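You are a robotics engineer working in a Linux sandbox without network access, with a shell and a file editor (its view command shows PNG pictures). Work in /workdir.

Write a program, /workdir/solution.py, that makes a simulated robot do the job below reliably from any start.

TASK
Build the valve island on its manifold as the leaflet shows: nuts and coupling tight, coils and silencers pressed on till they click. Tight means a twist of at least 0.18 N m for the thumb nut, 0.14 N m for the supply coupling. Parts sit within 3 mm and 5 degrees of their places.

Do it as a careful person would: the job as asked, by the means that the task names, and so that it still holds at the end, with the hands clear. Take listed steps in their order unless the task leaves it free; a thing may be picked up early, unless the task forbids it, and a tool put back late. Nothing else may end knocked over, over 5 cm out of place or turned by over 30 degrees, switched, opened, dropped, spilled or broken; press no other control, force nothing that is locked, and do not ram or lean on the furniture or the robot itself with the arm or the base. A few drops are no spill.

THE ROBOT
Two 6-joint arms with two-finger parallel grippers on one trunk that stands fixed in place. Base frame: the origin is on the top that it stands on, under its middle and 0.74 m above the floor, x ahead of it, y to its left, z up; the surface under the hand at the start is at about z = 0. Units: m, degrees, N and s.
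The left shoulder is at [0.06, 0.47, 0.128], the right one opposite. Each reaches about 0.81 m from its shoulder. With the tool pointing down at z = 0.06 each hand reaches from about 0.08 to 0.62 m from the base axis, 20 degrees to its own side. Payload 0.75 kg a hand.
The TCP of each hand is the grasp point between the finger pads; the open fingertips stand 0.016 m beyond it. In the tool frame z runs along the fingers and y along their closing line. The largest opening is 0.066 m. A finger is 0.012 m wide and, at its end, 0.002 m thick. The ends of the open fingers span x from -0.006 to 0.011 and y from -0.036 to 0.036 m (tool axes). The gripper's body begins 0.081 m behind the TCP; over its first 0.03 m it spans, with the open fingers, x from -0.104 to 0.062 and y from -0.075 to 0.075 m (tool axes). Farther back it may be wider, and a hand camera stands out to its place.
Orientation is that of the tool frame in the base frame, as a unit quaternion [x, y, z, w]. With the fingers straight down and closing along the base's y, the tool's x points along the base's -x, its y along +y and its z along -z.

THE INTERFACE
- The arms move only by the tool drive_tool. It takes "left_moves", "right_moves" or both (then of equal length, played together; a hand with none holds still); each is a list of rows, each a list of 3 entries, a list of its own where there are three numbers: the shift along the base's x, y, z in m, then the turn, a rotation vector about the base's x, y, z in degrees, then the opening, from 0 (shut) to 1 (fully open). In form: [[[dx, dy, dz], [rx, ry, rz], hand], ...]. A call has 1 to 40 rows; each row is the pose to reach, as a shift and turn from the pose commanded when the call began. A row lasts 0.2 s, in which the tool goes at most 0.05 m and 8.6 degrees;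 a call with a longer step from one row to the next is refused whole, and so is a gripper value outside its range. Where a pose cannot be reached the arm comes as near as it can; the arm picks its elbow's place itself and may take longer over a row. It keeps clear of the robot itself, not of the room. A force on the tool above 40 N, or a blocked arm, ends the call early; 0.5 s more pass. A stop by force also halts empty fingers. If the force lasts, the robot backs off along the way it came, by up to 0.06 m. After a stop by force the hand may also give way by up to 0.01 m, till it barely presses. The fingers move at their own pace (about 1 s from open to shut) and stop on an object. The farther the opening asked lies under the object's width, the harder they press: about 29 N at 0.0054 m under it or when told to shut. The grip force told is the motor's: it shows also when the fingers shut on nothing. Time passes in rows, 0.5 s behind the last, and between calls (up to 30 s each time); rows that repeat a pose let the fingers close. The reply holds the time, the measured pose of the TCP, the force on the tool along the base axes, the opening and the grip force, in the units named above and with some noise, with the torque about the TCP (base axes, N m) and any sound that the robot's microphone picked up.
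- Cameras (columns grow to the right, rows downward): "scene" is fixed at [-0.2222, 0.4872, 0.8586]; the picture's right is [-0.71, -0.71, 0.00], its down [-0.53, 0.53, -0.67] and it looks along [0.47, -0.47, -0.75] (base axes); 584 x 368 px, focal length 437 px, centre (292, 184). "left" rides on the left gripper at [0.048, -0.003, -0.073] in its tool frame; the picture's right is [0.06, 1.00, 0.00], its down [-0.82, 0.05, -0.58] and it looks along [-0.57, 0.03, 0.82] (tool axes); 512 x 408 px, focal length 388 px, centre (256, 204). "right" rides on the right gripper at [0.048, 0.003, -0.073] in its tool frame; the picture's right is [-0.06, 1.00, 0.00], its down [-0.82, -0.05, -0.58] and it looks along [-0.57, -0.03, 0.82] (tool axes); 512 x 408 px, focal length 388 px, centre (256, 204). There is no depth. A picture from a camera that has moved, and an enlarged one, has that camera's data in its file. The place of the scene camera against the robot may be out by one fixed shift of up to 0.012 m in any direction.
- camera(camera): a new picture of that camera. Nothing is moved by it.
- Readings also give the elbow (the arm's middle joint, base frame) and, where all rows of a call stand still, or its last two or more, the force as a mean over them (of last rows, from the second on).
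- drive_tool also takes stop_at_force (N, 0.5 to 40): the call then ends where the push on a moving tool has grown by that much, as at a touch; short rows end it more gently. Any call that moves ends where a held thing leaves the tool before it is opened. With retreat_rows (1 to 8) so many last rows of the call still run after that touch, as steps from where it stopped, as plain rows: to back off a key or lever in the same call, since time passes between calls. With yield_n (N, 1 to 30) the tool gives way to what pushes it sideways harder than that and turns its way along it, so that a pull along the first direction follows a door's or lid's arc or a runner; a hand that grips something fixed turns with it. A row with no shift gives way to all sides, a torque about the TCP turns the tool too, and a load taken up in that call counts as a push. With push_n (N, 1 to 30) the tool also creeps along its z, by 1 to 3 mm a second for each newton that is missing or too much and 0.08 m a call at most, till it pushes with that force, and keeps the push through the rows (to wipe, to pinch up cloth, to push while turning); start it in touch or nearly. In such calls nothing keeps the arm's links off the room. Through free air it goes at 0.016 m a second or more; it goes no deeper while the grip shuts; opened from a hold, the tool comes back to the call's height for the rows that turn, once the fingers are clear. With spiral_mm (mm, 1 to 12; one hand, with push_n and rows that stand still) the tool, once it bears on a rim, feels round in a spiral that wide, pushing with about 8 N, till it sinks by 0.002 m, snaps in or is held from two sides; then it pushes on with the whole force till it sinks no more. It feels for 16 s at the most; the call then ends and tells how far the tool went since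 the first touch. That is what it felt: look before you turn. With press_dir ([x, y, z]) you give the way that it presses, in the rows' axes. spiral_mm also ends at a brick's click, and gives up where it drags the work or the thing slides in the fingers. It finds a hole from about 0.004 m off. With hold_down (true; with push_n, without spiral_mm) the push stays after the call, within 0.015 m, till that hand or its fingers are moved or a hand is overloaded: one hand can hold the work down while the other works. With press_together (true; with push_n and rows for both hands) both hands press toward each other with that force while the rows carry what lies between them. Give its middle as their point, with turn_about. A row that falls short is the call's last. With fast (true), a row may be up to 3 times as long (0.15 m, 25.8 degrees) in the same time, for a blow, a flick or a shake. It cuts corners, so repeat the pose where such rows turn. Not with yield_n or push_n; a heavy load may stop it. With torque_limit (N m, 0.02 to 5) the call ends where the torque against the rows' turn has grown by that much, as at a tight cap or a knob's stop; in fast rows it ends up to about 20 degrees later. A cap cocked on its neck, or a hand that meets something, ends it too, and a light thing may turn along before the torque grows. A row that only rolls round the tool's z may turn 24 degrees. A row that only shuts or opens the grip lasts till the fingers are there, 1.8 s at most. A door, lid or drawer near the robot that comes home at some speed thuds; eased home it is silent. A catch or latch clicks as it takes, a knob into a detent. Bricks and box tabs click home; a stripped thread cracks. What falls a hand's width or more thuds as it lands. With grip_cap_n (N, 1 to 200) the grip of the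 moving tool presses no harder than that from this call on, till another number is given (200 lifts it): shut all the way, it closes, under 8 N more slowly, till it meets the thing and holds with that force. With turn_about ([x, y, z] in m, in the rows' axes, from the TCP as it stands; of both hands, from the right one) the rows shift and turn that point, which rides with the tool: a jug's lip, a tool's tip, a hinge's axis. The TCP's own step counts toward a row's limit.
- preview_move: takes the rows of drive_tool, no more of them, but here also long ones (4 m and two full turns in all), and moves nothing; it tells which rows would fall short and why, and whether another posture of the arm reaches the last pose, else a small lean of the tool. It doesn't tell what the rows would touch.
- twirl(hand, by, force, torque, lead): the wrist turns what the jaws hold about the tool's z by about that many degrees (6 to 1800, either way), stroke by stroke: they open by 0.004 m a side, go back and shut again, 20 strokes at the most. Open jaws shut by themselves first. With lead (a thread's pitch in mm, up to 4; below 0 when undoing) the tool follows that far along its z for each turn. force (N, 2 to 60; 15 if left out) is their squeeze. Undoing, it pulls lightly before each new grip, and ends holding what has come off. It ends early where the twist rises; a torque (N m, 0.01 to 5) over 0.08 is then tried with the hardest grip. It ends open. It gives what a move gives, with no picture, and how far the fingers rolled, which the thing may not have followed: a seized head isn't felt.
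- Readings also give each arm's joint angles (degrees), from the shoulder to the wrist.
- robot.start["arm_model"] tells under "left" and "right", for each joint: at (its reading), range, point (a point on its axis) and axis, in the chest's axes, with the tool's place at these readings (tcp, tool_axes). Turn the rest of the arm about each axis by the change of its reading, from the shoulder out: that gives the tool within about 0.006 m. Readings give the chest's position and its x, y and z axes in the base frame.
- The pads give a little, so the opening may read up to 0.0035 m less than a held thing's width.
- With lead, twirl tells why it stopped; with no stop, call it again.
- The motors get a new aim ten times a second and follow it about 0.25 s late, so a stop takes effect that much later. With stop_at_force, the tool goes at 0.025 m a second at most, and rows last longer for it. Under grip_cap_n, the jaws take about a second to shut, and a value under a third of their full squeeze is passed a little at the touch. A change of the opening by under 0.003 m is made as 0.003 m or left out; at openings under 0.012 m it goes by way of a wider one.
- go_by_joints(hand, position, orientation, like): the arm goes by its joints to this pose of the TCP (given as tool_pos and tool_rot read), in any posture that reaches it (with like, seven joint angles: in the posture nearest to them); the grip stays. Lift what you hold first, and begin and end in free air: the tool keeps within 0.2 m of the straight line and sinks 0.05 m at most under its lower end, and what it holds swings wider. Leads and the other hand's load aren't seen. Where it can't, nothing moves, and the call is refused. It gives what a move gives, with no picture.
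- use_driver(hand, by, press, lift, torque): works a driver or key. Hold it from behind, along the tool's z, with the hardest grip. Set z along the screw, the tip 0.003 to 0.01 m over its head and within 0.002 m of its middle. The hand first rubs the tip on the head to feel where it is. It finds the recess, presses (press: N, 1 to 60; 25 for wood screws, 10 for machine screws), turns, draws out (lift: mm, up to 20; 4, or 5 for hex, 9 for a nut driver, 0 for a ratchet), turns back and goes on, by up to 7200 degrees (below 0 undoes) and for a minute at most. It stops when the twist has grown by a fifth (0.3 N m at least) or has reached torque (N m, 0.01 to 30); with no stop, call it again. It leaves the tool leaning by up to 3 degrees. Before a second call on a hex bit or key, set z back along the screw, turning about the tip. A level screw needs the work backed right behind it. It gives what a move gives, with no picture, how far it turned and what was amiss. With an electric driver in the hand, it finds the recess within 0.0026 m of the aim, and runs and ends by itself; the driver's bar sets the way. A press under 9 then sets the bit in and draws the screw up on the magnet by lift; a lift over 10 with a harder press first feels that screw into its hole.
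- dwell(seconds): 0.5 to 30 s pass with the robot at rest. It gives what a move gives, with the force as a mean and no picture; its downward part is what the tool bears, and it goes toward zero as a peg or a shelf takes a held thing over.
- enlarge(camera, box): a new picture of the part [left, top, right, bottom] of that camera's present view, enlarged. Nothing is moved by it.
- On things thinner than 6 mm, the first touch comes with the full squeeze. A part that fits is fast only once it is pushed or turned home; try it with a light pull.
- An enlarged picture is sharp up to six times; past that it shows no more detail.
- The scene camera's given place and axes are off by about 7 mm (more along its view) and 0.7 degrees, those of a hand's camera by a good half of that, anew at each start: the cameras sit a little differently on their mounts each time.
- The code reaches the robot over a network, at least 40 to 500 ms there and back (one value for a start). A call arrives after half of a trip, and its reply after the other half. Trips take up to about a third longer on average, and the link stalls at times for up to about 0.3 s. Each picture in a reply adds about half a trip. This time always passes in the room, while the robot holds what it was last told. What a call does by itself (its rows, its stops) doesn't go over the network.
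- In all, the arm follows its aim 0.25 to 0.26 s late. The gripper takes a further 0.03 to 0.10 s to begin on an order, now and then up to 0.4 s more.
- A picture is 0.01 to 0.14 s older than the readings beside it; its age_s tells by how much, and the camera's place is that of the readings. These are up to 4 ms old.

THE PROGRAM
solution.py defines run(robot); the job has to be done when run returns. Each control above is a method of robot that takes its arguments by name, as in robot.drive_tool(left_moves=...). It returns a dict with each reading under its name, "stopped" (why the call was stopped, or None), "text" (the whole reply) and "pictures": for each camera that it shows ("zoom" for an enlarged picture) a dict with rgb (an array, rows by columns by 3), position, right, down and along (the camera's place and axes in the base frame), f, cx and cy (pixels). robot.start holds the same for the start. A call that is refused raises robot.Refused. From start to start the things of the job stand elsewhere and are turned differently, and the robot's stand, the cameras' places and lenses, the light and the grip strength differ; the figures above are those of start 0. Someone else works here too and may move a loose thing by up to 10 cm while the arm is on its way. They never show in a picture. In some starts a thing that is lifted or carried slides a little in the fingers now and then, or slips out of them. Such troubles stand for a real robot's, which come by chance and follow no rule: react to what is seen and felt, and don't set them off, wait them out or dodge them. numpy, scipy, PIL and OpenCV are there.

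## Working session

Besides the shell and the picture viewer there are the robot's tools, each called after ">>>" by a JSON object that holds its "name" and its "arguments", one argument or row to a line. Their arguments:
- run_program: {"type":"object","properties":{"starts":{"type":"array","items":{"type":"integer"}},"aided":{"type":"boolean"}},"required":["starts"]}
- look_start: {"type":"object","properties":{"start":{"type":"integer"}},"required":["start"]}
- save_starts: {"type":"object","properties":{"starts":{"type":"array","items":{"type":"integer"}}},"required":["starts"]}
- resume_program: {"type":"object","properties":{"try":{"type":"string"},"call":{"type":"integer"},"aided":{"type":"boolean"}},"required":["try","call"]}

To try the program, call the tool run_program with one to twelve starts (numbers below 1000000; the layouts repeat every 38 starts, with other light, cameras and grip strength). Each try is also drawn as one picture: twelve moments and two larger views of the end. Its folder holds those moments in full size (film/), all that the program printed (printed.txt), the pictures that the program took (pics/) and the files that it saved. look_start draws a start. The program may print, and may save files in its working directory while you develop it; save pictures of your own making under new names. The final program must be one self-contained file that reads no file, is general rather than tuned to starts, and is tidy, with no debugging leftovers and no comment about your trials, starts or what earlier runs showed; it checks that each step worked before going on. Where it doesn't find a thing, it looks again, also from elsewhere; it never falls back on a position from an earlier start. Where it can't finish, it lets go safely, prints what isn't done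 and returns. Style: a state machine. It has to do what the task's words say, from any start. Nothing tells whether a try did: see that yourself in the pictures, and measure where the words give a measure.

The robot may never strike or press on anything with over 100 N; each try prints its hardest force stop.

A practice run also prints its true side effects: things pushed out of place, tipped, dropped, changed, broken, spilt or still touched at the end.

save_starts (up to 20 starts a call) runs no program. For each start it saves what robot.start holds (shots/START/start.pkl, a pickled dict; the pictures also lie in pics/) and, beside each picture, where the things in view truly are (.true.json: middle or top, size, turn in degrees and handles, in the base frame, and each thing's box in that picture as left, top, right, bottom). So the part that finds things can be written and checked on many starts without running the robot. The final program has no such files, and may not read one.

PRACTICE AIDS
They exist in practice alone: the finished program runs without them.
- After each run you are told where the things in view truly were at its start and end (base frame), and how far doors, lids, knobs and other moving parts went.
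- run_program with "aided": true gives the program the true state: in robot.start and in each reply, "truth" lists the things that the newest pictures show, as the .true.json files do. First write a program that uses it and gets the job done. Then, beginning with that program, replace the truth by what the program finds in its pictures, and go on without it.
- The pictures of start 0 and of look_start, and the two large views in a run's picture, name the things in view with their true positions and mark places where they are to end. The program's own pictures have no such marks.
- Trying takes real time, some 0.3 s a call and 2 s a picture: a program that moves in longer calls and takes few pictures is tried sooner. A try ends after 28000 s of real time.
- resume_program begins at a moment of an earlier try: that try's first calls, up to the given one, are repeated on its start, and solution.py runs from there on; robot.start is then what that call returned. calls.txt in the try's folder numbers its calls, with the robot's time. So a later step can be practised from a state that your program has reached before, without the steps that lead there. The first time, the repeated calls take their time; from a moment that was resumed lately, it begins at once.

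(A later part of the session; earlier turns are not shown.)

```bash
cd /workdir; cat src/d_chain.py src/e_arm.py src/f_things.py src/f_zkinds.py
```

```text
# ---------------------------------------------------------------------------------------------
# The arm's chain: waist, shoulder, elbow, forearm roll, wrist pitch, wrist roll.
# ---------------------------------------------------------------------------------------------

JOINTS = [0, 1, 3, 4, 5, 6]


def about(axis, angle):
    """Rotation matrices about a coordinate axis (0, 1, 2) for an array of angles."""
    c, s = np.cos(np.multiply(angle, RAD)), np.sin(np.multiply(angle, RAD))
    R = np.zeros(np.shape(angle) + (3, 3))
    i, j = (axis + 1) % 3, (axis + 2) % 3
    R[..., axis, axis] = 1
    R[..., i, i], R[..., i, j], R[..., j, i], R[..., j, j] = c, -s, s, c
    return R


class Chain:
    """Forward and inverse kinematics for arrays of joint angles, measured from the arm model."""

    def __init__(self, model, chest):
        at = np.array(model["at"])[JOINTS]
        point = (np.array(model["point"])[JOINTS] + chest) * 1000
        self.range = np.array(model["range"])[JOINTS]
        self.hand = np.sign(model["axis"][0][2])
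        self.shoulder = point[1]
        self.upper = norm(point[2] - point[1])
        self.fore = norm(point[4] - point[2])
        self.tool = norm((np.array(model["tcp"]) + chest) * 1000 - point[4])
        self.crank = angle_between(point[2] - point[1], Z) - at[1]

    def links(self, q):
        """The elbow's and the wrist's places, the forearm's axes and the tool's pose."""
        q = np.asarray(q, float)
        waist = about(2, self.hand * q[..., 0])
        elbow = self.shoulder + self.upper * (waist @ about(1, q[..., 1] + self.crank))[..., 2]
        fore = waist @ about(1, q[..., 1] + q[..., 2]) @ about(2, self.hand * q[..., 3])
        wrist = elbow + self.fore * fore[..., 2]
        T = np.zeros(q.shape[:-1] + (4, 4))
        T[..., :3, :3] = fore @ about(1, q[..., 4]) @ about(2, self.hand * q[..., 5])
        T[..., :3, 3] = wrist + self.tool * T[..., :3, 2]
        T[..., 3, 3] = 1
        return elbow, wrist, fore, T

    def forward(self, q):
        return self.links(q)[3]

    def inverse(self, T):
        """Joint angles with the elbow up and the wrist bent down; out of reach the elbow is NaN."""
        v = T[..., :3, 3] - self.tool * T[..., :3, 2] - self.shoulder
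        waist = np.degrees(np.arctan2(v[..., 1], v[..., 0]))
        reach = np.linalg.norm(v, axis=-1)
        cosine = (reach ** 2 - self.upper ** 2 - self.fore ** 2) / (2 * self.upper * self.fore)
        bend = np.arccos(np.clip(cosine, -1, 1))
        lean = np.arccos(v[..., 2] / reach) - np.arctan2(self.fore * np.sin(bend), self.upper + self.fore * np.cos(bend))
        shoulder = np.degrees(lean) - self.crank
        elbow = np.degrees(bend) + self.crank
        R = np.swapaxes(about(2, waist) @ about(1, shoulder + elbow), -1, -2) @ T[..., :3, :3]
        roll = np.degrees(np.arctan2(R[..., 1, 2], R[..., 0, 2]))
        pitch = np.degrees(np.arccos(np.clip(R[..., 2, 2], -1, 1)))
        twist = np.degrees(np.arctan2(R[..., 2, 1], -R[..., 2, 0]))
        elbow = np.where(cosine > 1, np.nan, elbow)
        return np.stack([self.hand * waist, shoulder, elbow, self.hand * roll, pitch, self.hand * twist], -1)

    def spare_reach(self, T):
        return self.upper + self.fore - np.linalg.norm(T[..., :3, 3] - self.tool * T[..., :3, 2] - self.shoulder, axis=-1)

    def jacobian(self, q):
        """The tool's shift and turn (base axes) for a degree of each joint."""
        T = self.forward(np.vstack([q, q + 0.01 * np.eye(6)]))
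        turns = Rotation.from_matrix(T[1:, :3, :3] @ T[0, :3, :3].T).as_rotvec(degrees=True)
        return np.c_[T[1:, :3, 3] - T[0, :3, 3], turns].T / 0.01


# ---------------------------------------------------------------------------------------------
# Moving an arm. Its joints stick within a band round their command, so each move leads them by
# that slack and then takes the lead back, which leaves them at rest where they are wanted.
# ---------------------------------------------------------------------------------------------

DOWN = spin(Y, 180)
OPEN = 66.0
STIFFNESS = np.array([43, 265, 227, 10, 37, 10]) * RAD    # N m for a degree of each joint


def pose_in(reply, name):
    return pose(np.multiply(reply[name + "_tool_pos"], 1000),
                Rotation.from_quat(reply[name + "_tool_rot"]).as_matrix())


def camera_in(picture):
    axes = np.c_[picture["right"], picture["down"], picture["along"]]
    return pose(np.multiply(picture["position"], 1000), Rotation.from_matrix(axes).as_matrix())


class Arm:
    """One arm with its hand and camera. Joint angles q are as read; poses are the true ones."""

    def __init__(self, robot, name):
        self.robot, self.name = robot, name
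        start = robot.start
        model = start["arm_model"][name]
        self.chain = Chain(model, np.array(start["chest position"]))
        self.q = np.array(model["at"])[JOINTS]
        self.given_mount = inv(self.chain.forward(self.q)) @ camera_in(start["pictures"][name])
        self.mount = self.given_mount
        self.offset = np.zeros(6)
        self.drift = np.eye(4)    # what the last close look added to the calibration
        self.lag = np.zeros(6)
        self.opening = OPEN
        self.read(start)

    def read(self, reply):
        q = np.array(reply[self.name + "_joint angles"])[JOINTS]
        T, near = pose_in(reply, self.name), self.chain.forward(q)
        weights = 1 / np.array([0.1, 0.1, 0.1, 0.06, 0.06, 0.06])
        gap = np.r_[T[:3, 3] - near[:3, 3], turn_of(T @ inv(near))]
        A = np.vstack([self.chain.jacobian(q) * weights[:, None], np.eye(6) / 0.04])
        self.q = q + np.linalg.lstsq(A, np.r_[gap * weights, np.zeros(6)], rcond=None)[0]
        self.width = 1000 * reply[self.name + "_gripper_width"]
        self.force = np.array(reply.get(self.name + "_mean force", reply[self.name + "_force"]))
        self.reply = reply

    def tool_at(self, q):
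        return self.drift @ self.chain.forward(q + self.offset)

    @property
    def tool(self):
        return self.tool_at(self.q)

    def joints_for(self, T):
        q = self.chain.inverse(inv(self.drift) @ T) - self.offset
        q[..., 5] = wrap(q[..., 5])
        return q

    def stretch(self, q):
        return np.linalg.norm((self.chain.links(q)[1] - self.chain.shoulder)[..., :2], axis=-1) - 450

    def slack(self, q):
        return np.array([0.17, 1.12, 0.47, 0.19, 0.26, 0.2]) + np.multiply.outer(self.stretch(q), [0, 0.0019, 0, 0, 0, 0])

    def sag(self, q):
        return np.array([0, -1.25, -0.3, 0, 0, 0]) + np.multiply.outer(self.stretch(q), [0, -0.003, 0, 0, 0, 0])

    def path(self, q0, q1, step=40.0, turn=8.0):
        """Joint angles from q0 to q1 along which the tool swings evenly round the waist."""
        def between(s):
            q = q0 + np.multiply.outer(s, q1 - q0)
            T = self.tool_at(q)
            ends = self.tool_at(np.array([q0, q1]))[:, :3, 3] - self.chain.shoulder
            radius, bearing, height = (np.interp(s, [0, 1], v) for v in (
                np.hypot(ends[:, 0], ends[:, 1]), np.unwrap(np.arctan2(ends[:, 1], ends[:, 0])), ends[:, 2]))
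            T[:, :3, 3] = self.chain.shoulder + np.c_[radius * np.cos(bearing), radius * np.sin(bearing), height]
            even = self.joints_for(T)
            even[:, 5] = q[:, 5] + wrap(even[:, 5] - q[:, 5])
            return np.where(np.isnan(even).any(1, keepdims=True), q, even)

        T = self.tool_at(between(np.linspace(0, 1, 9)))
        length = np.linalg.norm(np.diff(T[:, :3, 3], axis=0), axis=1).sum()
        swing = sum(norm(turn_of(b @ inv(a))) for a, b in zip(T, T[1:]))
        count = int(max(1, np.ceil(length / step), np.ceil(swing / turn)))
        steps = np.ones(count) if count < 3 else np.r_[0.35, 0.7, np.ones(count - 2), 0.7, 0.35]
        return between(np.r_[0, np.cumsum(steps)] / steps.sum())

    def play(self, aims, **options):
        """Commands the joints through these angles; tells why that was stopped, if it was."""
        aims = np.vstack([self.q + self.lag, aims])
        poses = list(self.chain.forward(aims + self.sag(aims)))
        track = poses[:1]
        for a, b in zip(poses, poses[1:]):
            gap, turn = b[:3, 3] - a[:3, 3], turn_of(b @ inv(a))
            count = int(max(norm(gap) / 49.5, norm(turn) / 8.5)) + 1
            track += [pose(a[:3, 3] + gap * s, pose(turn=turn * s)[:3, :3] @ a[:3, :3])
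                      for s in np.arange(1, count + 1) / count]
        for first in range(0, len(track) - 1, 40):
            base = track[first]
            rows = [[((T[:3, 3] - base[:3, 3]) / 1000).tolist(), turn_of(T @ inv(base)).tolist(), self.opening / OPEN]
                    for T in track[first + 1:first + 41]]
            self.read(self.robot.drive_tool(**{self.name + "_moves": rows}, **options))
            if self.reply["stopped"]:
                self.lag = -self.sag(self.q)
                return self.reply["stopped"]
        self.lag = aims[-1] - self.q
        return None

    def follow(self, path, hold=1, free=True, **options):
        """Follows a path of joint angles that begins where the arm is, and comes to rest."""
        moves = np.diff(path, axis=0)
        ways = np.zeros_like(moves)
        for i, move in enumerate(moves):
            ways[i] = np.where(np.abs(move) > 0.015, np.sign(move), ways[i - 1])
        led = path + np.vstack([ways[:1], ways]) * self.slack(path)
        stop = self.play(np.vstack([led] + [led[-1]] * hold + [path[-1]]), **options)
        if free and not stop:
            self.lag = np.zeros(6)
        return stop

    def go(self, T, step=40.0, **options):
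        return self.follow(self.path(self.q, self.joints_for(T), step), **options)

    def nudge(self, point, goal, facing=None):
        """Brings a point of the tool over a goal by the wrist's joints alone, and turns the tool
        about the upright by `facing`; the heavy joints stay stuck where they are."""
        J = self.chain.jacobian(self.q + self.offset)[:, 3:]
        here = apply(self.tool, point)
        rows = np.vstack([(J[:3] + np.cross(J[3:].T * RAD, here - self.tool[:3, 3]).T)[:2], J[5]])
        step = np.linalg.solve(rows.T @ rows + 0.02 * np.eye(3), rows.T @ np.r_[(goal - here)[:2], facing or 0])
        return self.follow(np.array([self.q, self.q + np.r_[0, 0, 0, step]]))

    def grip(self, opening, **options):
        self.opening = float(np.clip(opening, 0, OPEN))
        return self.play([self.q + self.lag], **options)

    def view_of(self, picture):
        """The picture as a view; its camera's pose is also the finest reading of the joints."""
        self.q = self.chain.inverse(camera_in(picture) @ inv(self.given_mount))
        view = View(picture, self.tool @ self.mount)
        view.arm, view.q, view.width = self, self.q, self.width
        return view

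    def look(self):
        return self.view_of(self.robot.camera(camera=self.name)["pictures"][self.name])

    def enlarge(self, view, points, border=1.25):
        """An enlarged picture of these points, from where the view was taken."""
        pixels = np.clip(view.project(points)[0], 0, view.size)
        low, high = pixels.min(0), pixels.max(0)
        size = view.size * np.clip(border * ((high - low) / view.size).max(), 1 / 6, 1)
        corner = np.clip((low + high - size) / 2, 0, view.size - size)
        box = [int(round(v)) for v in (*corner, *(corner + size))]
        return self.view_of(self.robot.enlarge(camera=self.name, box=box)["pictures"]["zoom"])


# ---------------------------------------------------------------------------------------------
# The things. The manifold's x runs from its supply end along the stations, its y to the rear.
# A part's frame lies in its underside and is parallel to the manifold's when it is fitted.
# ---------------------------------------------------------------------------------------------

DECK = 44.0
STATIONS = [(-57, 0), (-19, 0), (19, 0), (57, 0)]
STUDS = [(-98, -18), (98, -18)]
EXHAUSTS = [(-98, 25), (98, 25)]
SUPPLY = (-140, 4)
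PLATE = (-185, 145, -51.8, 55.8)
BLOCK = (-162.1, 122.1, -36.1, 40.1)
STEP, HEAD, STEM_Y, STEM_TOP, STUD_TOP, BAR_HEIGHT = 22.0, 34.0, 11.0, 60.0, 42.0, 10.0


def manifold_shape():
    s = Shape()
    s.prism(rounded(*PLATE, 6), 0, 12.4, "black", crease=0.1, rim=0.6, foot=0.3)
    s.loft([(rounded(*BLOCK), 12.4), (rounded(*BLOCK), DECK - 1.2), (rounded(*np.add(BLOCK, [1.2, -1.2] * 2)), DECK)],
           "metal", rim=0.5, crease=0.15, foot=0.3)

    def pin(x, y, radius, tip, height, chamfer, bore):
        at = shift(x, y, DECK)
        s.lathe([(radius, 0), (radius, height - chamfer), (tip, height)], "brass", at=at, crease=0, foot=0)
        s.patch(circle(bore, 16), height, "bore", at=at)

    for x, _ in STATIONS:
        pin(x, -14, 4.35, 2.64, 8, 2.4, 2.14)
        pin(x, 14, 2.83, 1.09, 8, 2.4, 0.7)
        s.lathe([(6.2, 0), (6.2, 3.3)], "blue", at=shift(x + 6, BLOCK[2], DECK - 17.5) @ spin(X, 90), crease=0, foot=0)
    for x, y in EXHAUSTS:
        pin(x, y, 4.88, 3.12, 10, 2.5, 2.4)
    pin(*SUPPLY, 5.86, 4.64, 9.3, 1.5, 3.26)
    for x, y in STUDS:
        at = shift(x, y, DECK)
        s.prism(circle(6.2, 6), 0, 20, "metal", at=at, rim=0.5, foot=0.5, crease=0.2)
        s.lathe([(3.7, 20), (3.7, STUD_TOP - 2), (2.9, STUD_TOP)], "metal", at=at, rim=0.4, crease=0, foot=0)
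    for x in (-175, 135):
        for y in (-42, 46):
            s.lathe([(4.3, 0), (4.3, 3.5), (3.5, 4.6)], "white", at=shift(x, y, 12.4), crease=0, rim=0.5)
    return s.done()


def valve_shape(look):
    s = Shape()
    s.prism(rounded(-12, 12, -27, 27, 1.5), 0, STEP, look, foot=0.5)
    s.prism(rounded(-12, 12, -7, 27, 1.5), STEP, HEAD, "black", foot=0)
    s.band(rounded(-12.05, 12.05, -7.05, 27.05, 1.5), STEP, "white", weight=0.7)
    s.lathe([(4.5, HEAD), (4.5, STEM_TOP - 3.2), (2.7, STEM_TOP)], "metal", at=shift(y=STEM_Y), foot=0, crease=0.5, rim=0.6)
    return s.done()


def blank_shape():
    s = Shape()
    s.prism(rounded(-12, 12, -27, 27, 1.5), 0, STEP, "black", foot=0.5, crease=0.15)
    s.prism(rounded(-12, 12, 4, 27, 1.5), STEP, 30, "black", foot=0, crease=0.15)
    return s.done()


def bar_shape():
    s = Shape(2)
    s.prism(rounded(-110, 110, -8, 8, 4.5), 0, BAR_HEIGHT, "blue", foot=0.4, crease=0.15)
    for x, _ in STUDS:
        s.patch(circle(4.65, 16), BAR_HEIGHT, "black", at=shift(x), weight=2)
    return s.done()


def nut_shape():
    s = Shape()
    s.lathe([(12.8, 0), (12.8, 15)], "brass", sides=32, foot=0.6)
    for height, at in ((15, np.eye(4)), (0, spin(X, 180))):
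        s.patch(circle(4.45, 24), height, "bore", at=at)
    return s.done()


def coil_shape():
    s = Shape()
    s.prism(rounded(-12, 12, -14, 14.5, 3.3), 0, 28, "black", foot=0.5)
    s.prism(rounded(-10, 10, 15, 27, 1.5), 1.2, 19.2, "amber", foot=0.7, crease=0.1)
    s.patch(circle(2.4, 16), 19.4, "red", at=shift(y=21))
    for height, at in ((28, np.eye(4)), (0, spin(X, 180))):
        s.patch(circle(5.2, 24), height, "black", at=at)
    return s.done()


def silencer_shape():
    s = Shape()
    s.lathe([(9.45, 0), (9.45, 10.8)], "black", crease=0.1)
    s.lathe([(9.55, 10.8), (8, 37), (6, 39)], "amber", crease=0.1, foot=0)
    s.band(circle(9.6, 24), 10.8, "bore")
    return s.done()


def coupling_shape():
    s = Shape()
    s.loft([(circle(r, 6), z) for r, z in ((12.6, 0), (13.55, 1), (13.55, 14.8), (12.6, 15.8))], "metal", crease=0.5)
    s.lathe([(7.8, 15.8), (7.8, 19.1)], "metal", foot=0, crease=0.2)
    s.lathe([(5.8, 19.1), (5.8, 26), (4.5, 27), (4.5, 29), (5.8, 30), (5.8, 31), (4.3, 37)], "metal", foot=0, crease=0.2)
    s.patch(circle(3.26, 16), 37, "black")
    s.patch(circle(5.9, 6), 0, "black", at=spin(X, 180))
    return s.done()


@lru_cache(maxsize=None)
def fingers(opening):
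    """The fingers in the tool's frame."""
    s = Shape(1.5)
    for side in (1, -1):
        def ring(x0, x1, inner, outer):
            return rounded(x0, x1, *sorted((side * (opening / 2 + inner), side * (opening / 2 + outer))))
        s.loft([(ring(-20.2, 18.2, 4.94, 23.17), -34.8), (ring(-1.8, 8.2, -0.27, 1.03), 15.2)], "black", crease=0, foot=0)
        s.loft([(ring(-26, 31, 5, 29), -62), (ring(-20.2, 18.2, 4.94, 23.17), -34.8)], "black", rim=0, crease=0)
    return s.done()


def wrist_shape():
    """The gripper's rail, its two cameras and the wrist, in the tool's frame."""
    s = Shape(4)
    s.prism(rounded(-26, 26, -62, 62), -81, -62, "black")
    s.prism(rounded(-26, 26, -77, 77), -112, -81, "black")
    s.prism(rounded(26, 64, -14, 14), -100, -74, "black")
    s.prism(rounded(-110, -26, -30, 30), -150, -98, "black")
    return s.lathe([(42, -240), (42, -112)], "black", sides=8).done()


def leaflet_shape():
    """The leaflet on its stand; the frame lies in the middle of its front foot."""
    s = Shape(4).loft([(rounded(-210, 210, 0, 8), 0), (rounded(-210, 210, 132, 145), 265)], "white", crease=0)
    return s.prism(rounded(-210, 210, 0, 193), 0, 3, "white", crease=0).done()


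MANIFOLD = manifold_shape()
WRIST = wrist_shape()
LEAFLET = leaflet_shape()
MAST = (Shape(4).lathe([(60, 0), (60, 42), (46, 44), (46, 100)], "metal", sides=12)
        .loft([(circle(30, 8), 100), (circle(30, 8) - (120, 0), 700)], "metal").done())
ARM_STAND = (Shape(4).prism(circle(112, 16), 0, 24, "black").prism(rounded(-230, 0, -45, 45), 0, 40, "black")
             .lathe([(70, 24), (70, 80), (52, 90), (52, 170)], "black", sides=12).done())


# ---------------------------------------------------------------------------------------------
# The kinds of parts: how each can lie and how it can be gripped.
# ---------------------------------------------------------------------------------------------

TIP = 15.2
TILTS = [0, 180] + [side * tilt for tilt in (15, 30, 42, 48, 60, 75, 90, 105, 120, 132, 138, 150, 165) for side in (1, -1)]


def grips(centre, closing, width, depth, cost=0.0, tilts=TILTS, pad=3.0):
    """Grips (tool's pose, width, cost) round a centre, with the fingertips `depth` beyond it."""
    down = -Z if abs(closing[2]) < 0.5 else Y
    return [(pose(centre, np.c_[np.cross(y, down), y, down]) @ spin(Y, tilt) @ shift(-pad, 0, depth - TIP), width, cost)
            for y in (closing, -closing) for tilt in tilts]


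def round_grips(height, width, depth, step, first=0, cost=0.0):
    return [grip for angle in range(first, 180, step)
            for grip in grips((0, 0, height), spin(Z, angle)[:3, 0], width, depth, cost, pad=0)]


def resting(shape, turn):
    """The shape, turned so, on the table with its middle over the origin."""
    T = turn @ pose(-shape.middle)
    return shift(z=-apply(T, shape.corners)[:, 2].min()) @ T


class Kind:
    """`rests` are the turns in which it can lie; it fits its place again after `period` degrees."""

    def __init__(self, name, shape, seating_tilt, period, rests, ways_to_grip):
        self.name, self.shape, self.seating_tilt, self.period = name, shape, seating_tilt, period
        self.rests = [resting(shape, turn) for turn in rests]
        self.grips, self.widths, self.grip_costs = (np.array(column) for column in zip(*ways_to_grip))


UPRIGHT = np.eye(4)
VALVE_GRIPS = grips((0, 4, 25), X, 24, 7) + grips((0, 0, 13), Y, 54, 6, cost=0.3)
SILVER = Kind("silver valve", valve_shape("white"), 30, 360, [UPRIGHT], VALVE_GRIPS)
RED = Kind("red valve", valve_shape("red"), 30, 360, [UPRIGHT], VALVE_GRIPS)
BLANK = Kind("blanking block", blank_shape(), 30, 360, [UPRIGHT], grips((0, 2, 17), X, 24, 5) + grips((0, 0, 13), Y, 54, 6, cost=0.3))
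BAR = Kind("clamp bar", bar_shape(), 15, 180, [UPRIGHT], [grip for x in (-19, 19) for grip in grips((x, 0, 6), Y, 16, 3.5, tilts=TILTS[:6])])
NUT = Kind("thumb nut", nut_shape(), 0, 15, [UPRIGHT], round_grips(8, 25.6, 5, 30))
COIL = Kind("coil", coil_shape(), 15, 360, [UPRIGHT], grips((0, 0, 20), X, 24, 6))
SILENCER = Kind("silencer", silencer_shape(), 0, 15, [spin(Y, 93.4), UPRIGHT], round_grips(19, 18, 6, 30))
COUPLING = Kind("supply coupling", coupling_shape(), 0, 15, [spin(Y, 90) @ spin(Z, 30), spin(Y, 90), UPRIGHT],
                round_grips(9, 23.5, 5, 60, first=30) + round_grips(9, 27, 5, 60, cost=1.0))
SMALL_KINDS = [SILVER, RED, BLANK, NUT, COIL, SILENCER, COUPLING]
```

```bash
cd /workdir; cat src/g_calib.py src/h_map.py src/i_parts.py src/j_plan.py
```

```text
# ---------------------------------------------------------------------------------------------
# Calibration: the joints' offsets, the cameras' mounts and the manifold's place, from sightings
# of the fingers and of the manifold, which stands level on the table.
# ---------------------------------------------------------------------------------------------

OFFSET_SPREAD = np.array([1.5, 1.0, 1.0, 3.5, 2.5, 2.5])
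MOUNT_SPREAD = np.array([4, 4, 4, 0.4, 0.4, 0.4])


def whitener(information, floor):
    """Scales a twist's error to unit spread, given that no fit is better than `floor`."""
    covariance = np.linalg.inv(information + 1e-6 * np.eye(6)) + np.diag(np.square(floor))
    return np.linalg.cholesky(np.linalg.inv(covariance)).T


def place_on_table(x, y, angle):
    return shift(x, y) @ spin(Z, angle)


class Calibration:
    def __init__(self, arms):
        self.arms = arms
        self.manifold = None
        self.finger_sightings = {}
        self.sightings = []

    def sight_fingers(self, arm, views):
        """The fingers are what stays dark in all views; their outline tells the camera's mount."""
        lightest = np.max([cv2.GaussianBlur(view.rgb * view.gain, (0, 0), 0.8) for view in views], axis=0)
        picture = dict(rgb=np.minimum(lightest, 130), f=views[0].f, cx=views[0].centre[0] + 0.5, cy=views[0].centre[1] + 0.5)
        view = View(picture, DOWN @ arm.given_mount)
        shape, prior = fingers(round(arm.width)), belief([5, 5, 5, 0.4, 0.4, 0.4])
        starts = [search(shape, shift(z=z) @ DOWN, view, [], 12, 0.6)[0] for z in (-8, -4, 0, 4, 8)]
        best = max((fit(shape, DOWN, [view], prior, (), (3, 2, 1, 0.5), T) for T in starts), key=lambda f: f.amount)
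        arm.mount = inv(best.T) @ view.camera
        self.finger_sightings[arm] = (inv(arm.mount), whitener(best.information + prior, [0.5, 0.2, 0.5, 0.3, 0.3, 0.3]))
        return best.quality

    def sight_manifold(self, view, found):
        self.sightings.append((view.arm, view.q, inv(view.camera) @ found.T,
                               whitener(found.information, [0.6, 0.6, 0.6, 0.3, 0.2, 0.15])))

    def errors(self, values):
        manifold = inv(place_on_table(*values[:3]))
        errors = []
        for arm, own in zip(self.arms, values[3:].reshape(-1, 12)):
            mount = arm.given_mount @ from_twist(own[6:])
            seen, scale = self.finger_sightings[arm]
            errors += [own[:6] / OFFSET_SPREAD, own[6:] / MOUNT_SPREAD, scale @ twist_of(mount @ seen)]
            errors += [scale @ twist_of(manifold @ arm.chain.forward(q + own[:6]) @ mount @ seen)
                       for by, q, seen, scale in self.sightings if by is arm]
        return np.concatenate(errors)

    def solve(self):
        values = np.concatenate([[*self.manifold[:2, 3], heading(self.manifold)]] +
                                [np.r_[arm.offset, twist_of(inv(arm.given_mount) @ arm.mount)] for arm in self.arms])
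        values = least_squares(self.errors, values, loss="soft_l1", f_scale=2.0, x_scale="jac", max_nfev=25).x
        self.manifold = place_on_table(*values[:3])
        for arm, own in zip(self.arms, values[3:].reshape(-1, 12)):
            arm.offset, arm.mount, arm.drift = own[:6], arm.given_mount @ from_twist(own[6:]), np.eye(4)


def refresh(views):
    """Gives earlier views the cameras' poses as they are known now."""
    for view in views:
        view.camera = view.arm.tool_at(view.q) @ view.arm.mount


def as_seen(view, T, place, turn):
    """The information on a known thing's pose, when the camera is out by about so much."""
    A = adjoint(inv(view.camera) @ T)
    return A.T @ belief([place] * 3 + [turn] * 3) @ A


def seek_manifold(view, guesses, blockers, span):
    """The best fit of the manifold within `span` of any of the guesses."""
    tries = [search(MANIFOLD, T, view, blockers, span, max(span / 18, 0.5)) + (T,) for T in guesses]
    fits = []
    for start, _, T in sorted(tries, key=lambda item: -item[1])[:3]:
        start = search(MANIFOLD, start, view, blockers, span / 5, max(span / 40, 0.3))[0]
        reaches = [r for r in (8, 5, 3, 2, 1.2, 0.7) if r <= max(span / 4, 2)]
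        fits.append(fit(MANIFOLD, T, [view], as_seen(view, T, 2 + span / 4, 0.5 + span / 16), blockers, reaches, start))
    return max(fits, key=lambda f: f.amount)


# ---------------------------------------------------------------------------------------------
# The table from above: where the manifold and the leaflet stand, and where else something lies.
# ---------------------------------------------------------------------------------------------

TABLE = (-40, 680, -660, 660)


def cover(view, shape, T, grow=0):
    """The pixels of a view that a shape covers."""
    mask = np.zeros(view.rgb.shape[:2], np.uint8)
    for hull in shape.hulls:
        c = apply(inv(view.camera) @ T, hull[4])
        front, back = c[c[:, 2] > 10], c[c[:, 2] <= 10]
        if len(front):
            cuts = [a + (back - a) * ((a[2] - 10) / (a[2] - back[:, 2:])) for a in front]
            c = np.vstack([front] + cuts)
            outline = cv2.convexHull((view.centre + view.f * c[:, :2] / c[:, 2:]).astype(np.float32))
            cv2.fillConvexPoly(mask, np.round(outline).astype(np.int32), 1)
    return cv2.dilate(mask, cv2.getStructuringElement(cv2.MORPH_ELLIPSE, (2 * grow + 1,) * 2)) > 0


def own_fingers(view, margin=1.5):
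    return fingers(round(view.width)), view.camera @ inv(view.arm.mount), margin


def covered(view, things, grow):
    return np.any([cover(view, shape, T, grow) for shape, T, *_ in things + [own_fingers(view)]], axis=0)


def robot_stands(arms):
    return [(MAST, np.eye(4))] + [(ARM_STAND, shift(*arm.chain.shoulder[:2])) for arm in arms]


def grid(cell):
    xs, ys = np.arange(TABLE[0], TABLE[1], cell), np.arange(TABLE[2], TABLE[3], cell)
    return np.stack(np.meshgrid(xs, ys, indexing="ij"), -1).astype(float)


def from_above(view, z, cell, hidden, image=None):
    """The view's colours (or another image of it) on the level z, NaN where it shows none."""
    image = view.blurred(cell / 3) if image is None else image
    cells = grid(cell)
    pixels, depth = view.project(np.dstack([cells, np.full(cells.shape[:2], z)]))
    seen = view.inside(pixels) & (depth > 30)
    column, row = np.moveaxis(np.clip(np.round(pixels), 0, view.size - 1).astype(int), -1, 0)
    return np.where((seen & ~hidden[row, column])[..., None], image[row, column], np.nan)


def middling(maps):
    return np.ma.median(np.ma.masked_invalid(maps), axis=0).filled(np.nan)


def best_places(layers, angles, cell):
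    """Poses on the table, best first, at which the kernels fit their maps: (map, kernel) pairs,
    each kernel a function of x and y in the thing's frame."""
    cells, found = grid(cell), []
    span = np.arange(-260, 260 + cell, cell)
    around = np.stack(np.meshgrid(span, span, 0, indexing="ij"), -1)[:, :, 0]
    for angle in angles:
        x, y, _ = np.moveaxis(apply(spin(Z, -angle), around), -1, 0)
        score = sum(cv2.filter2D(np.nan_to_num(image).astype(np.float32), -1, kernel(x, y).astype(np.float32),
                                 borderType=cv2.BORDER_CONSTANT) for image, kernel in layers)
        at = np.unravel_index(np.argmax(score), score.shape)
        found.append((score[at], place_on_table(*cells[at], angle)))
    return [T for _, T in sorted(found, key=lambda item: -item[0])]


def within(x, y, box, grow=0):
    return (x > box[0] - grow) & (x < box[1] + grow) & (y > box[2] - grow) & (y < box[3] + grow)


def evenly(mask):
    return mask / mask.sum()


def guess_manifold(views, stands):
    """A light block within a black rim, within the grey table."""
    low, high = (np.array([from_above(view, z, 4, covered(view, stands, 4)).mean(2) for view in views]) for z in (10, DECK))
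    dark = np.clip((70 - np.fmin.reduce(low)) / 25, -1, 1)
    light = np.clip((np.fmax.reduce(high) - 120) / 40, -1, 1)
    layers = [(dark, lambda x, y: evenly(within(x, y, PLATE) & ~within(x, y, BLOCK))
               - 0.7 * evenly(within(x, y, PLATE, 24) & ~within(x, y, PLATE, 8))),
              (light, lambda x, y: 0.5 * evenly(within(x, y, BLOCK)))]
    return best_places(layers, np.arange(0, 180, 2.5), 4)[0]


def guess_leaflet(views, things):
    """Paper, lighter and warmer than the table, that begins at a straight foot."""
    maps = [from_above(view, 0, 4, covered(view, things, 4)) for view in views]
    colour = middling(maps)
    colour = colour / np.nanmedian(colour, axis=(0, 1))
    paper = np.clip(2 * (colour[..., 0] - 1.15) + 6 * (colour[..., 0] - colour[..., 2] - 0.08), -1, 1)
    face = (-210, 210, 0, 40)
    layers = [(paper, lambda x, y: evenly(within(x, y, face)) - 0.7 * evenly(within(x, y, (-210, 210, -30, 0)))
               - 0.3 * evenly(within(x, y, (-240, 240, -30, 30)) & (np.abs(x) > 210)))]
    return best_places(layers, np.arange(-150, -30, 1.5), 4)[0]


# ---------------------------------------------------------------------------------------------
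# Recognising the loose parts by their colours and their edges.
# ---------------------------------------------------------------------------------------------

class Colours:
    """How each pixel of a view differs from the bare table, and how well it suits each look."""

    def __init__(self, view, hidden):
        rgb = view.blurred(0.7) + 4
        small = cv2.resize(rgb, None, fx=0.25, fy=0.25, interpolation=cv2.INTER_AREA)
        free = cv2.resize(hidden.astype(np.float32), small.shape[1::-1], interpolation=cv2.INTER_AREA) == 0
        free &= (np.ptp(small, axis=2) < 0.3 * small.mean(2)) & (small.mean(2) > 45)
        table = usual = np.median(small[free], axis=0) if free.any() else np.full(3, 120.0)
        sigma = 0.25 * 30 * view.f / view.camera[2, 3]
        for tolerance in (0.5, 0.25, 0.18):
            weight = (free & (np.abs(np.log(small / table)).max(2) < tolerance)).astype(np.float32)
            table = ((cv2.GaussianBlur(small * weight[..., None], (0, 0), sigma) + 0.01 * usual)
                     / (cv2.GaussianBlur(weight, (0, 0), sigma) + 0.01)[..., None])
        r, g, b = np.moveaxis(rgb / cv2.resize(table, rgb.shape[1::-1]), -1, 0)
        level, warmth = (r + g + b) / 3, (r - b) / (r + b + 0.3)
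        hue = (g - b) / np.maximum(r - b, 0.05)
        warm, cool = ramp(warmth, 0.08, 0.22), ramp(warmth, -0.12, -0.25)
        grey = 1 - warm - cool
        dark, light = grey * ramp(level, 0.72, 0.45), grey * ramp(level, 1.12, 1.4)
        plain = grey - dark - light
        suits = {
            "black": dark - 0.25 * plain - 0.5 * light - warm - cool,
            "white": light + 0.05 * plain - 0.1 * dark - warm - cool,
            "metal": 0.6 * light + 0.3 * dark - 0.05 * plain - warm - cool,
            "brass": warm * (2 * ramp(hue, 0.4, 0.65) - 0.7) - 0.7 * plain - 0.3 * dark - cool,
            "amber": warm * (2 * ramp(hue, 0.15, 0.35) * ramp(hue, 0.9, 0.72) - 0.7) - 0.7 * plain - 0.3 * (dark + light) - cool,
            "red": warm * (2.3 * ramp(hue, 0.35, 0.15) - 0.8) - 0.7 * plain - 0.3 * (dark + light) - cool,
            "blue": 1.3 * cool - 0.6 * plain - warm,
            "bore": dark,
        }
        self.suits = np.dstack([suits[look] for look in LOOKS]).astype(np.float32) * ~hidden[..., None]
        self.odd = np.dstack([1 - plain, cool]).astype(np.float32)
        self.view, self.hidden = view, hidden

    def share_seen(self, place, radius=24):
        """How much of the table round a place the view shows."""
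        pixels, depth = self.view.project(np.c_[place + np.vstack([circle(radius, 12), circle(radius / 3, 6)]), np.full(18, 10)])
        column, row = np.clip(pixels, 0, self.view.size - 1).astype(int).T
        return (self.view.inside(pixels) & (depth > 30) & ~self.hidden[row, column]).mean()

    def score(self, shape, T, shifts):
        """For each shift of its image (pixels): the area (mm2) on which the shape's colours show."""
        eye = apply(inv(T), self.view.camera[:3, 3])
        facing = np.einsum("ij,ij->i", unit(eye - shape.spots[:, :3]), shape.spots[:, 3:6])
        spots, facing = shape.spots[facing > 0.15], facing[facing > 0.15]
        shown = ~shape.hides(eye, spots[:, :3] + 0.05 * spots[:, 3:6], -0.02)
        spots, facing = spots[shown], facing[shown]
        pixels = self.view.project(apply(T, spots[:, :3]))[0][:, None] + shifts
        column, row = np.moveaxis(np.clip(np.round(pixels), 0, self.view.size - 1).astype(int), -1, 0)
        suits = self.suits[row, column, spots[:, 7:].astype(int)] * self.view.inside(pixels)
        return (facing * spots[:, 6]) @ suits


def odd_places(colours):
    """Places on the table where something is to be seen, the clearest first."""
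    odd = middling([from_above(c.view, 10, 3, c.hidden, c.odd)[..., 0] for c in colours])
    odd = cv2.GaussianBlur(np.nan_to_num(odd).astype(np.float32), (0, 0), 2.6)
    odd -= median_filter(odd, size=(1, 61))
    peaks = (odd == maximum_filter(odd, size=13)) & (odd > 0.12)
    return grid(3)[peaks][np.argsort(-odd[peaks])]


def guess_bar(colours):
    blue = middling([from_above(c.view, BAR_HEIGHT, 4, c.hidden, c.odd) @ [0.3, 1] for c in colours])
    box = (-110, 110, -8, 8)
    kernel = lambda x, y: evenly(within(x, y, box)) - evenly(within(x, y, box, 24) & ~within(x, y, box, 6))
    return best_places([(blue, kernel)], np.arange(0, 180, 2.5), 4)[0]


def evidence(shape, T, colours, blockers, span, step):
    """Slides the shape across a view: its best pose, and how much speaks for it there."""
    view = colours.view
    c = Contour(shape, T, view, blockers, most=120)
    if len(c.index) < 10:
        return T, 0.0
    scale = np.median(c.scale)
    offsets = np.arange(-span, span + step / 2, step) * scale
    shifts = np.array(np.meshgrid(offsets, offsets)).reshape(2, -1).T
    response = c.response(c.pixels[:, None] + shifts, max(1.0, round(1.2 * step * scale) / 2))
    edges = (c.weight * np.where(c.look[:, 3] > 0, 1, 0.6)) @ (response - 0.3) * 5 / scale
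    scores = edges + colours.score(shape, T, shifts) / 25
    middle = apply(T, shape.middle)
    place = view.on_level(view.project(middle)[0] + shifts[np.argmax(scores)], middle[2])
    return pose(place - middle) @ T, scores.max()


def on_table(T, spread=10.0, lift=1.0):
    """The information on the pose of a part that rests on the table."""
    A = np.kron(np.eye(2), T[:3, :3])
    return A.T @ belief([spread, spread, lift, 0.7, 0.7, 15]) @ A


def recognise(place, colours, blockers, kinds=SMALL_KINDS, span=18):
    """What may lie near this place: (evidence, kind, pose) for each kind, the likeliest first."""
    found = []
    for kind in kinds:
        step = 4 if kind is BAR else 20
        tries = [shift(*place) @ spin(Z, angle) @ rest for rest in kind.rests
                 for angle in range(0, kind.period if rest[2, 2] > 0.9 else 360, step)]
        tries = [[evidence(kind.shape, T, c, blockers(c.view), span, 3) for c in colours] for T in tries]
        results = []
        for starts in sorted(tries, key=lambda row: -sum(score for _, score in row))[:3]:
            poses = [fit(kind.shape, T, [c.view], on_table(T), blockers(c.view), (4, 2.5, 1.5)).T for (T, _), c in zip(starts, colours)]
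            scores = [evidence(kind.shape, T, c, blockers(c.view), 0, 1)[1] for T, c in zip(poses, colours)]
            results.append((np.mean(scores), kind, poses[np.argmax(scores)]))
        found.append(max(results, key=lambda item: item[0]))
    return sorted(found, key=lambda item: -item[0])


# ---------------------------------------------------------------------------------------------
# Planning: what an arm can reach without touching anything, and by which way.
# ---------------------------------------------------------------------------------------------

TRAVEL_HEIGHT = 130.0
SPARE_REACH = 14.0


class Relief:
    """The height of whatever stands on each square millimetre of the table."""

    CORNER = np.array([-200, -800])

    def __init__(self, things):
        self.height = np.full((1100, 1600), -100, np.float32)
        self.grown = {}
        for shape, T, *_ in things:
            for normals, offsets, _, _, corners in shape.hulls:
                corners, n = apply(T, corners)[:, :2] - self.CORNER, normals @ T[:3, :3].T
                low, high = (np.clip(v, 0, self.height.shape).astype(int) for v in (corners.min(0), corners.max(0) + 2))
                x, y = (np.arange(a, b) + c for a, b, c in zip(low, high, self.CORNER))
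                room = offsets + n @ T[:3, 3] - x[:, None, None] * n[:, 0] - y[:, None] * n[:, 1]
                level = room / np.where(np.abs(n[:, 2]) < 1e-6, 1e-6, n[:, 2])
                top, bottom = level[..., n[:, 2] > -1e-6].min(-1), level[..., n[:, 2] <= -1e-6].max(-1)
                patch = self.height[low[0]:high[0], low[1]:high[1]]
                np.maximum(patch, np.where(top >= bottom, top, -100), out=patch)

    def touches(self, points, margin):
        """For arrays of points (..., point, 3): whether any comes within the margin of a thing."""
        if margin not in self.grown:
            form = cv2.MORPH_ELLIPSE if margin < 10 else cv2.MORPH_RECT
            self.grown[margin] = cv2.dilate(self.height, cv2.getStructuringElement(form, (2 * margin + 1,) * 2)) + margin
        cell = np.clip(np.round(points[..., :2] - self.CORNER), 0, np.subtract(self.height.shape, 1)).astype(int)
        return (points[..., 2] < self.grown[margin][cell[..., 0], cell[..., 1]]).any(-1)


def strain(arm, tools):
    """How hard these poses of the tool are on the arm: 0 if easy, infinite if out of its reach."""
    q = arm.joints_for(tools)
    limits = arm.chain.range.copy()
    limits[4, 0] = 10
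    room = np.minimum(q - limits[:, 0], limits[:, 1] - q).min(-1)
    spare = arm.chain.spare_reach(tools)
    return np.where((room > 5) & (spare > SPARE_REACH), 2 * ramp(spare, 70, SPARE_REACH) ** 2 + ramp(room, 22, 5), np.inf)


def forearm_points(arm, tools):
    elbow, wrist = arm.chain.links(arm.chain.inverse(tools))[:2]
    return elbow[..., None, :] + (wrist - elbow)[..., None, :] * np.linspace(0, 1, 12)[:, None]


def crowding(arm, tools, opening, relief, margins=(1, 3, 5)):
    """How near the hand comes to things at these poses: 0 if clear, infinite if it touches."""
    tips, wrist = apply(tools, fingers(round(opening)).probes), apply(tools, WRIST.probes)
    lowest = wrist[..., 2].min(-1)
    touches = (relief.touches(tips, margins[0]) | relief.touches(wrist, 7) | (tips[..., 2].min(-1) < 1) | (lowest < 9)
               | relief.touches(forearm_points(arm, tools), 45))
    tight = sum(0.7 * relief.touches(tips, margin) for margin in margins[1:]) + 1.0 * relief.touches(wrist, 16) + ramp(lowest, 20, 9)
    return np.where(touches, np.inf, tight)


def grip_costs(arm, kind, poses, relief, play, care=1):
    """For each pose of a part and each grip: the cost of being there, the fingers open by `play`."""
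    tools = poses[:, None] @ kind.grips
    tilt = np.degrees(np.arccos(np.clip(-tools[..., 2, 2], -1, 1)))
    cost = np.where((tilt < 53) & (np.abs(tools[..., 2, 1]) < 0.3), tilt / 30 + 4 * np.abs(tools[..., 2, 1]) + kind.grip_costs, np.inf)
    open_ = np.isfinite(cost)
    cost[open_] += care * np.maximum(strain(arm, tools[open_]), strain(arm, shift(z=20) @ tools[open_]))
    for width in np.unique(kind.widths):
        open_ = np.argwhere(np.isfinite(cost) & (kind.widths == width))
        for first in range(0, len(open_), 500):
            some = tuple(open_[first:first + 500].T)
            cost[some] += crowding(arm, tools[some], min(width + play, OPEN), relief)
    return cost


def vantages(arm, point, distance, relief, near, slants=(35, 22, 48), azimuths=range(0, 360, 15)):
    """Poses of the tool, the best first, from which its camera looks at a point; `near` is a
    posture to keep close to."""
    cameras = np.array([pose(point) @ spin(Z, azimuth) @ spin(X, 180 + slant) @ shift(z=-distance) @ spin(Z, roll)
                        for slant in slants for azimuth in azimuths for roll in (0, -30, 30, -60, 60)])
    tools = cameras @ inv(arm.mount)
    cost = strain(arm, tools) + np.abs(arm.joints_for(tools) - near) @ [1, 1, 1, 1, 1, 0.5] / 100
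    cost += np.abs(np.degrees(np.arccos(-cameras[:, 2, 2])) - slants[0]) / 20
    open_ = np.isfinite(cost)
    cost[open_] += crowding(arm, tools[open_], OPEN, relief, (9, 16))
    ends = point + np.c_[circle(14, 6), np.zeros(6)]
    for end in ends:
        line = end + (cameras[:, None, :3, 3] - end) * np.linspace(0.15, 1, 50)[:, None]
        cost += 0.5 * relief.touches(line, 1)
    order = np.argsort(cost)
    return tools[order[np.isfinite(cost[order])]]


def drawn_in(arm, T, radius=np.inf):
    """The pose, moved level toward the shoulder till it is within easy reach and this radius."""
    T = T.copy()
    for _ in range(40):
        out = (T[:3, 3] - arm.chain.tool * T[:3, 2] - arm.chain.shoulder) * [1, 1, 0]
        if arm.chain.spare_reach(T) > SPARE_REACH + 6 and norm(out) < radius:
            break
        T[:3, 3] -= 8 * unit(out)
    return T


def route(arm, goal, relief, load=np.zeros((0, 3))):
    """A path of joint angles to a pose that clears everything, or None. `load`: the points of what
    the hand holds, in the tool's frame."""
    points = np.vstack([fingers(round(max(arm.width, arm.opening))).probes, load])

    def raised(T, height, radius=np.inf):
        return drawn_in(arm, shift(z=max(0, height - apply(T, np.vstack([points, WRIST.probes]))[:, 2].min())) @ T, radius)

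    def clear(q0, q1, margins):
        tools = arm.tool_at(arm.path(q0, q1, 8, 2))
        return not np.any(relief.touches(apply(tools, points), margins[0]) | relief.touches(apply(tools, WRIST.probes), margins[1])
                          | relief.touches(forearm_points(arm, tools), 45) | np.isinf(strain(arm, tools[3:-3])).any())

    def ways():
        first, last = arm.q, arm.joints_for(goal)
        if norm(goal[:3, 3] - arm.tool[:3, 3]) < 120:
            yield [first, first, last, last]
        for height, radius in ((TRAVEL_HEIGHT, np.inf), (TRAVEL_HEIGHT, 420), (TRAVEL_HEIGHT, 320), (300, 420)):
            up, inward, outward, down = (arm.joints_for(raised(T, height, r)) for T, r in (
                (arm.tool, np.inf), (arm.tool, radius), (goal, radius), (goal, np.inf)))
            for turning in ([], [np.r_[inward[:3], outward[3:]]], [np.r_[outward[:3], inward[3:]]]):
                yield [first, up, inward, *turning, outward, down, last]

    for margins in ((16, 16), (5, 7), (1, 3)):
        for way in ways():
            legs = [(a, b, (1, 3) if k in (0, len(way) - 2) else margins) for k, (a, b) in enumerate(zip(way, way[1:]))
                    if not np.abs(b - a).max() < 0.01]
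            if not np.isnan(way).any() and all(clear(*leg) for leg in legs):
                return np.vstack([arm.q] + [arm.path(a, b)[1:] for a, b, _ in legs] + [way[-1]] * (not legs))
    return None
```

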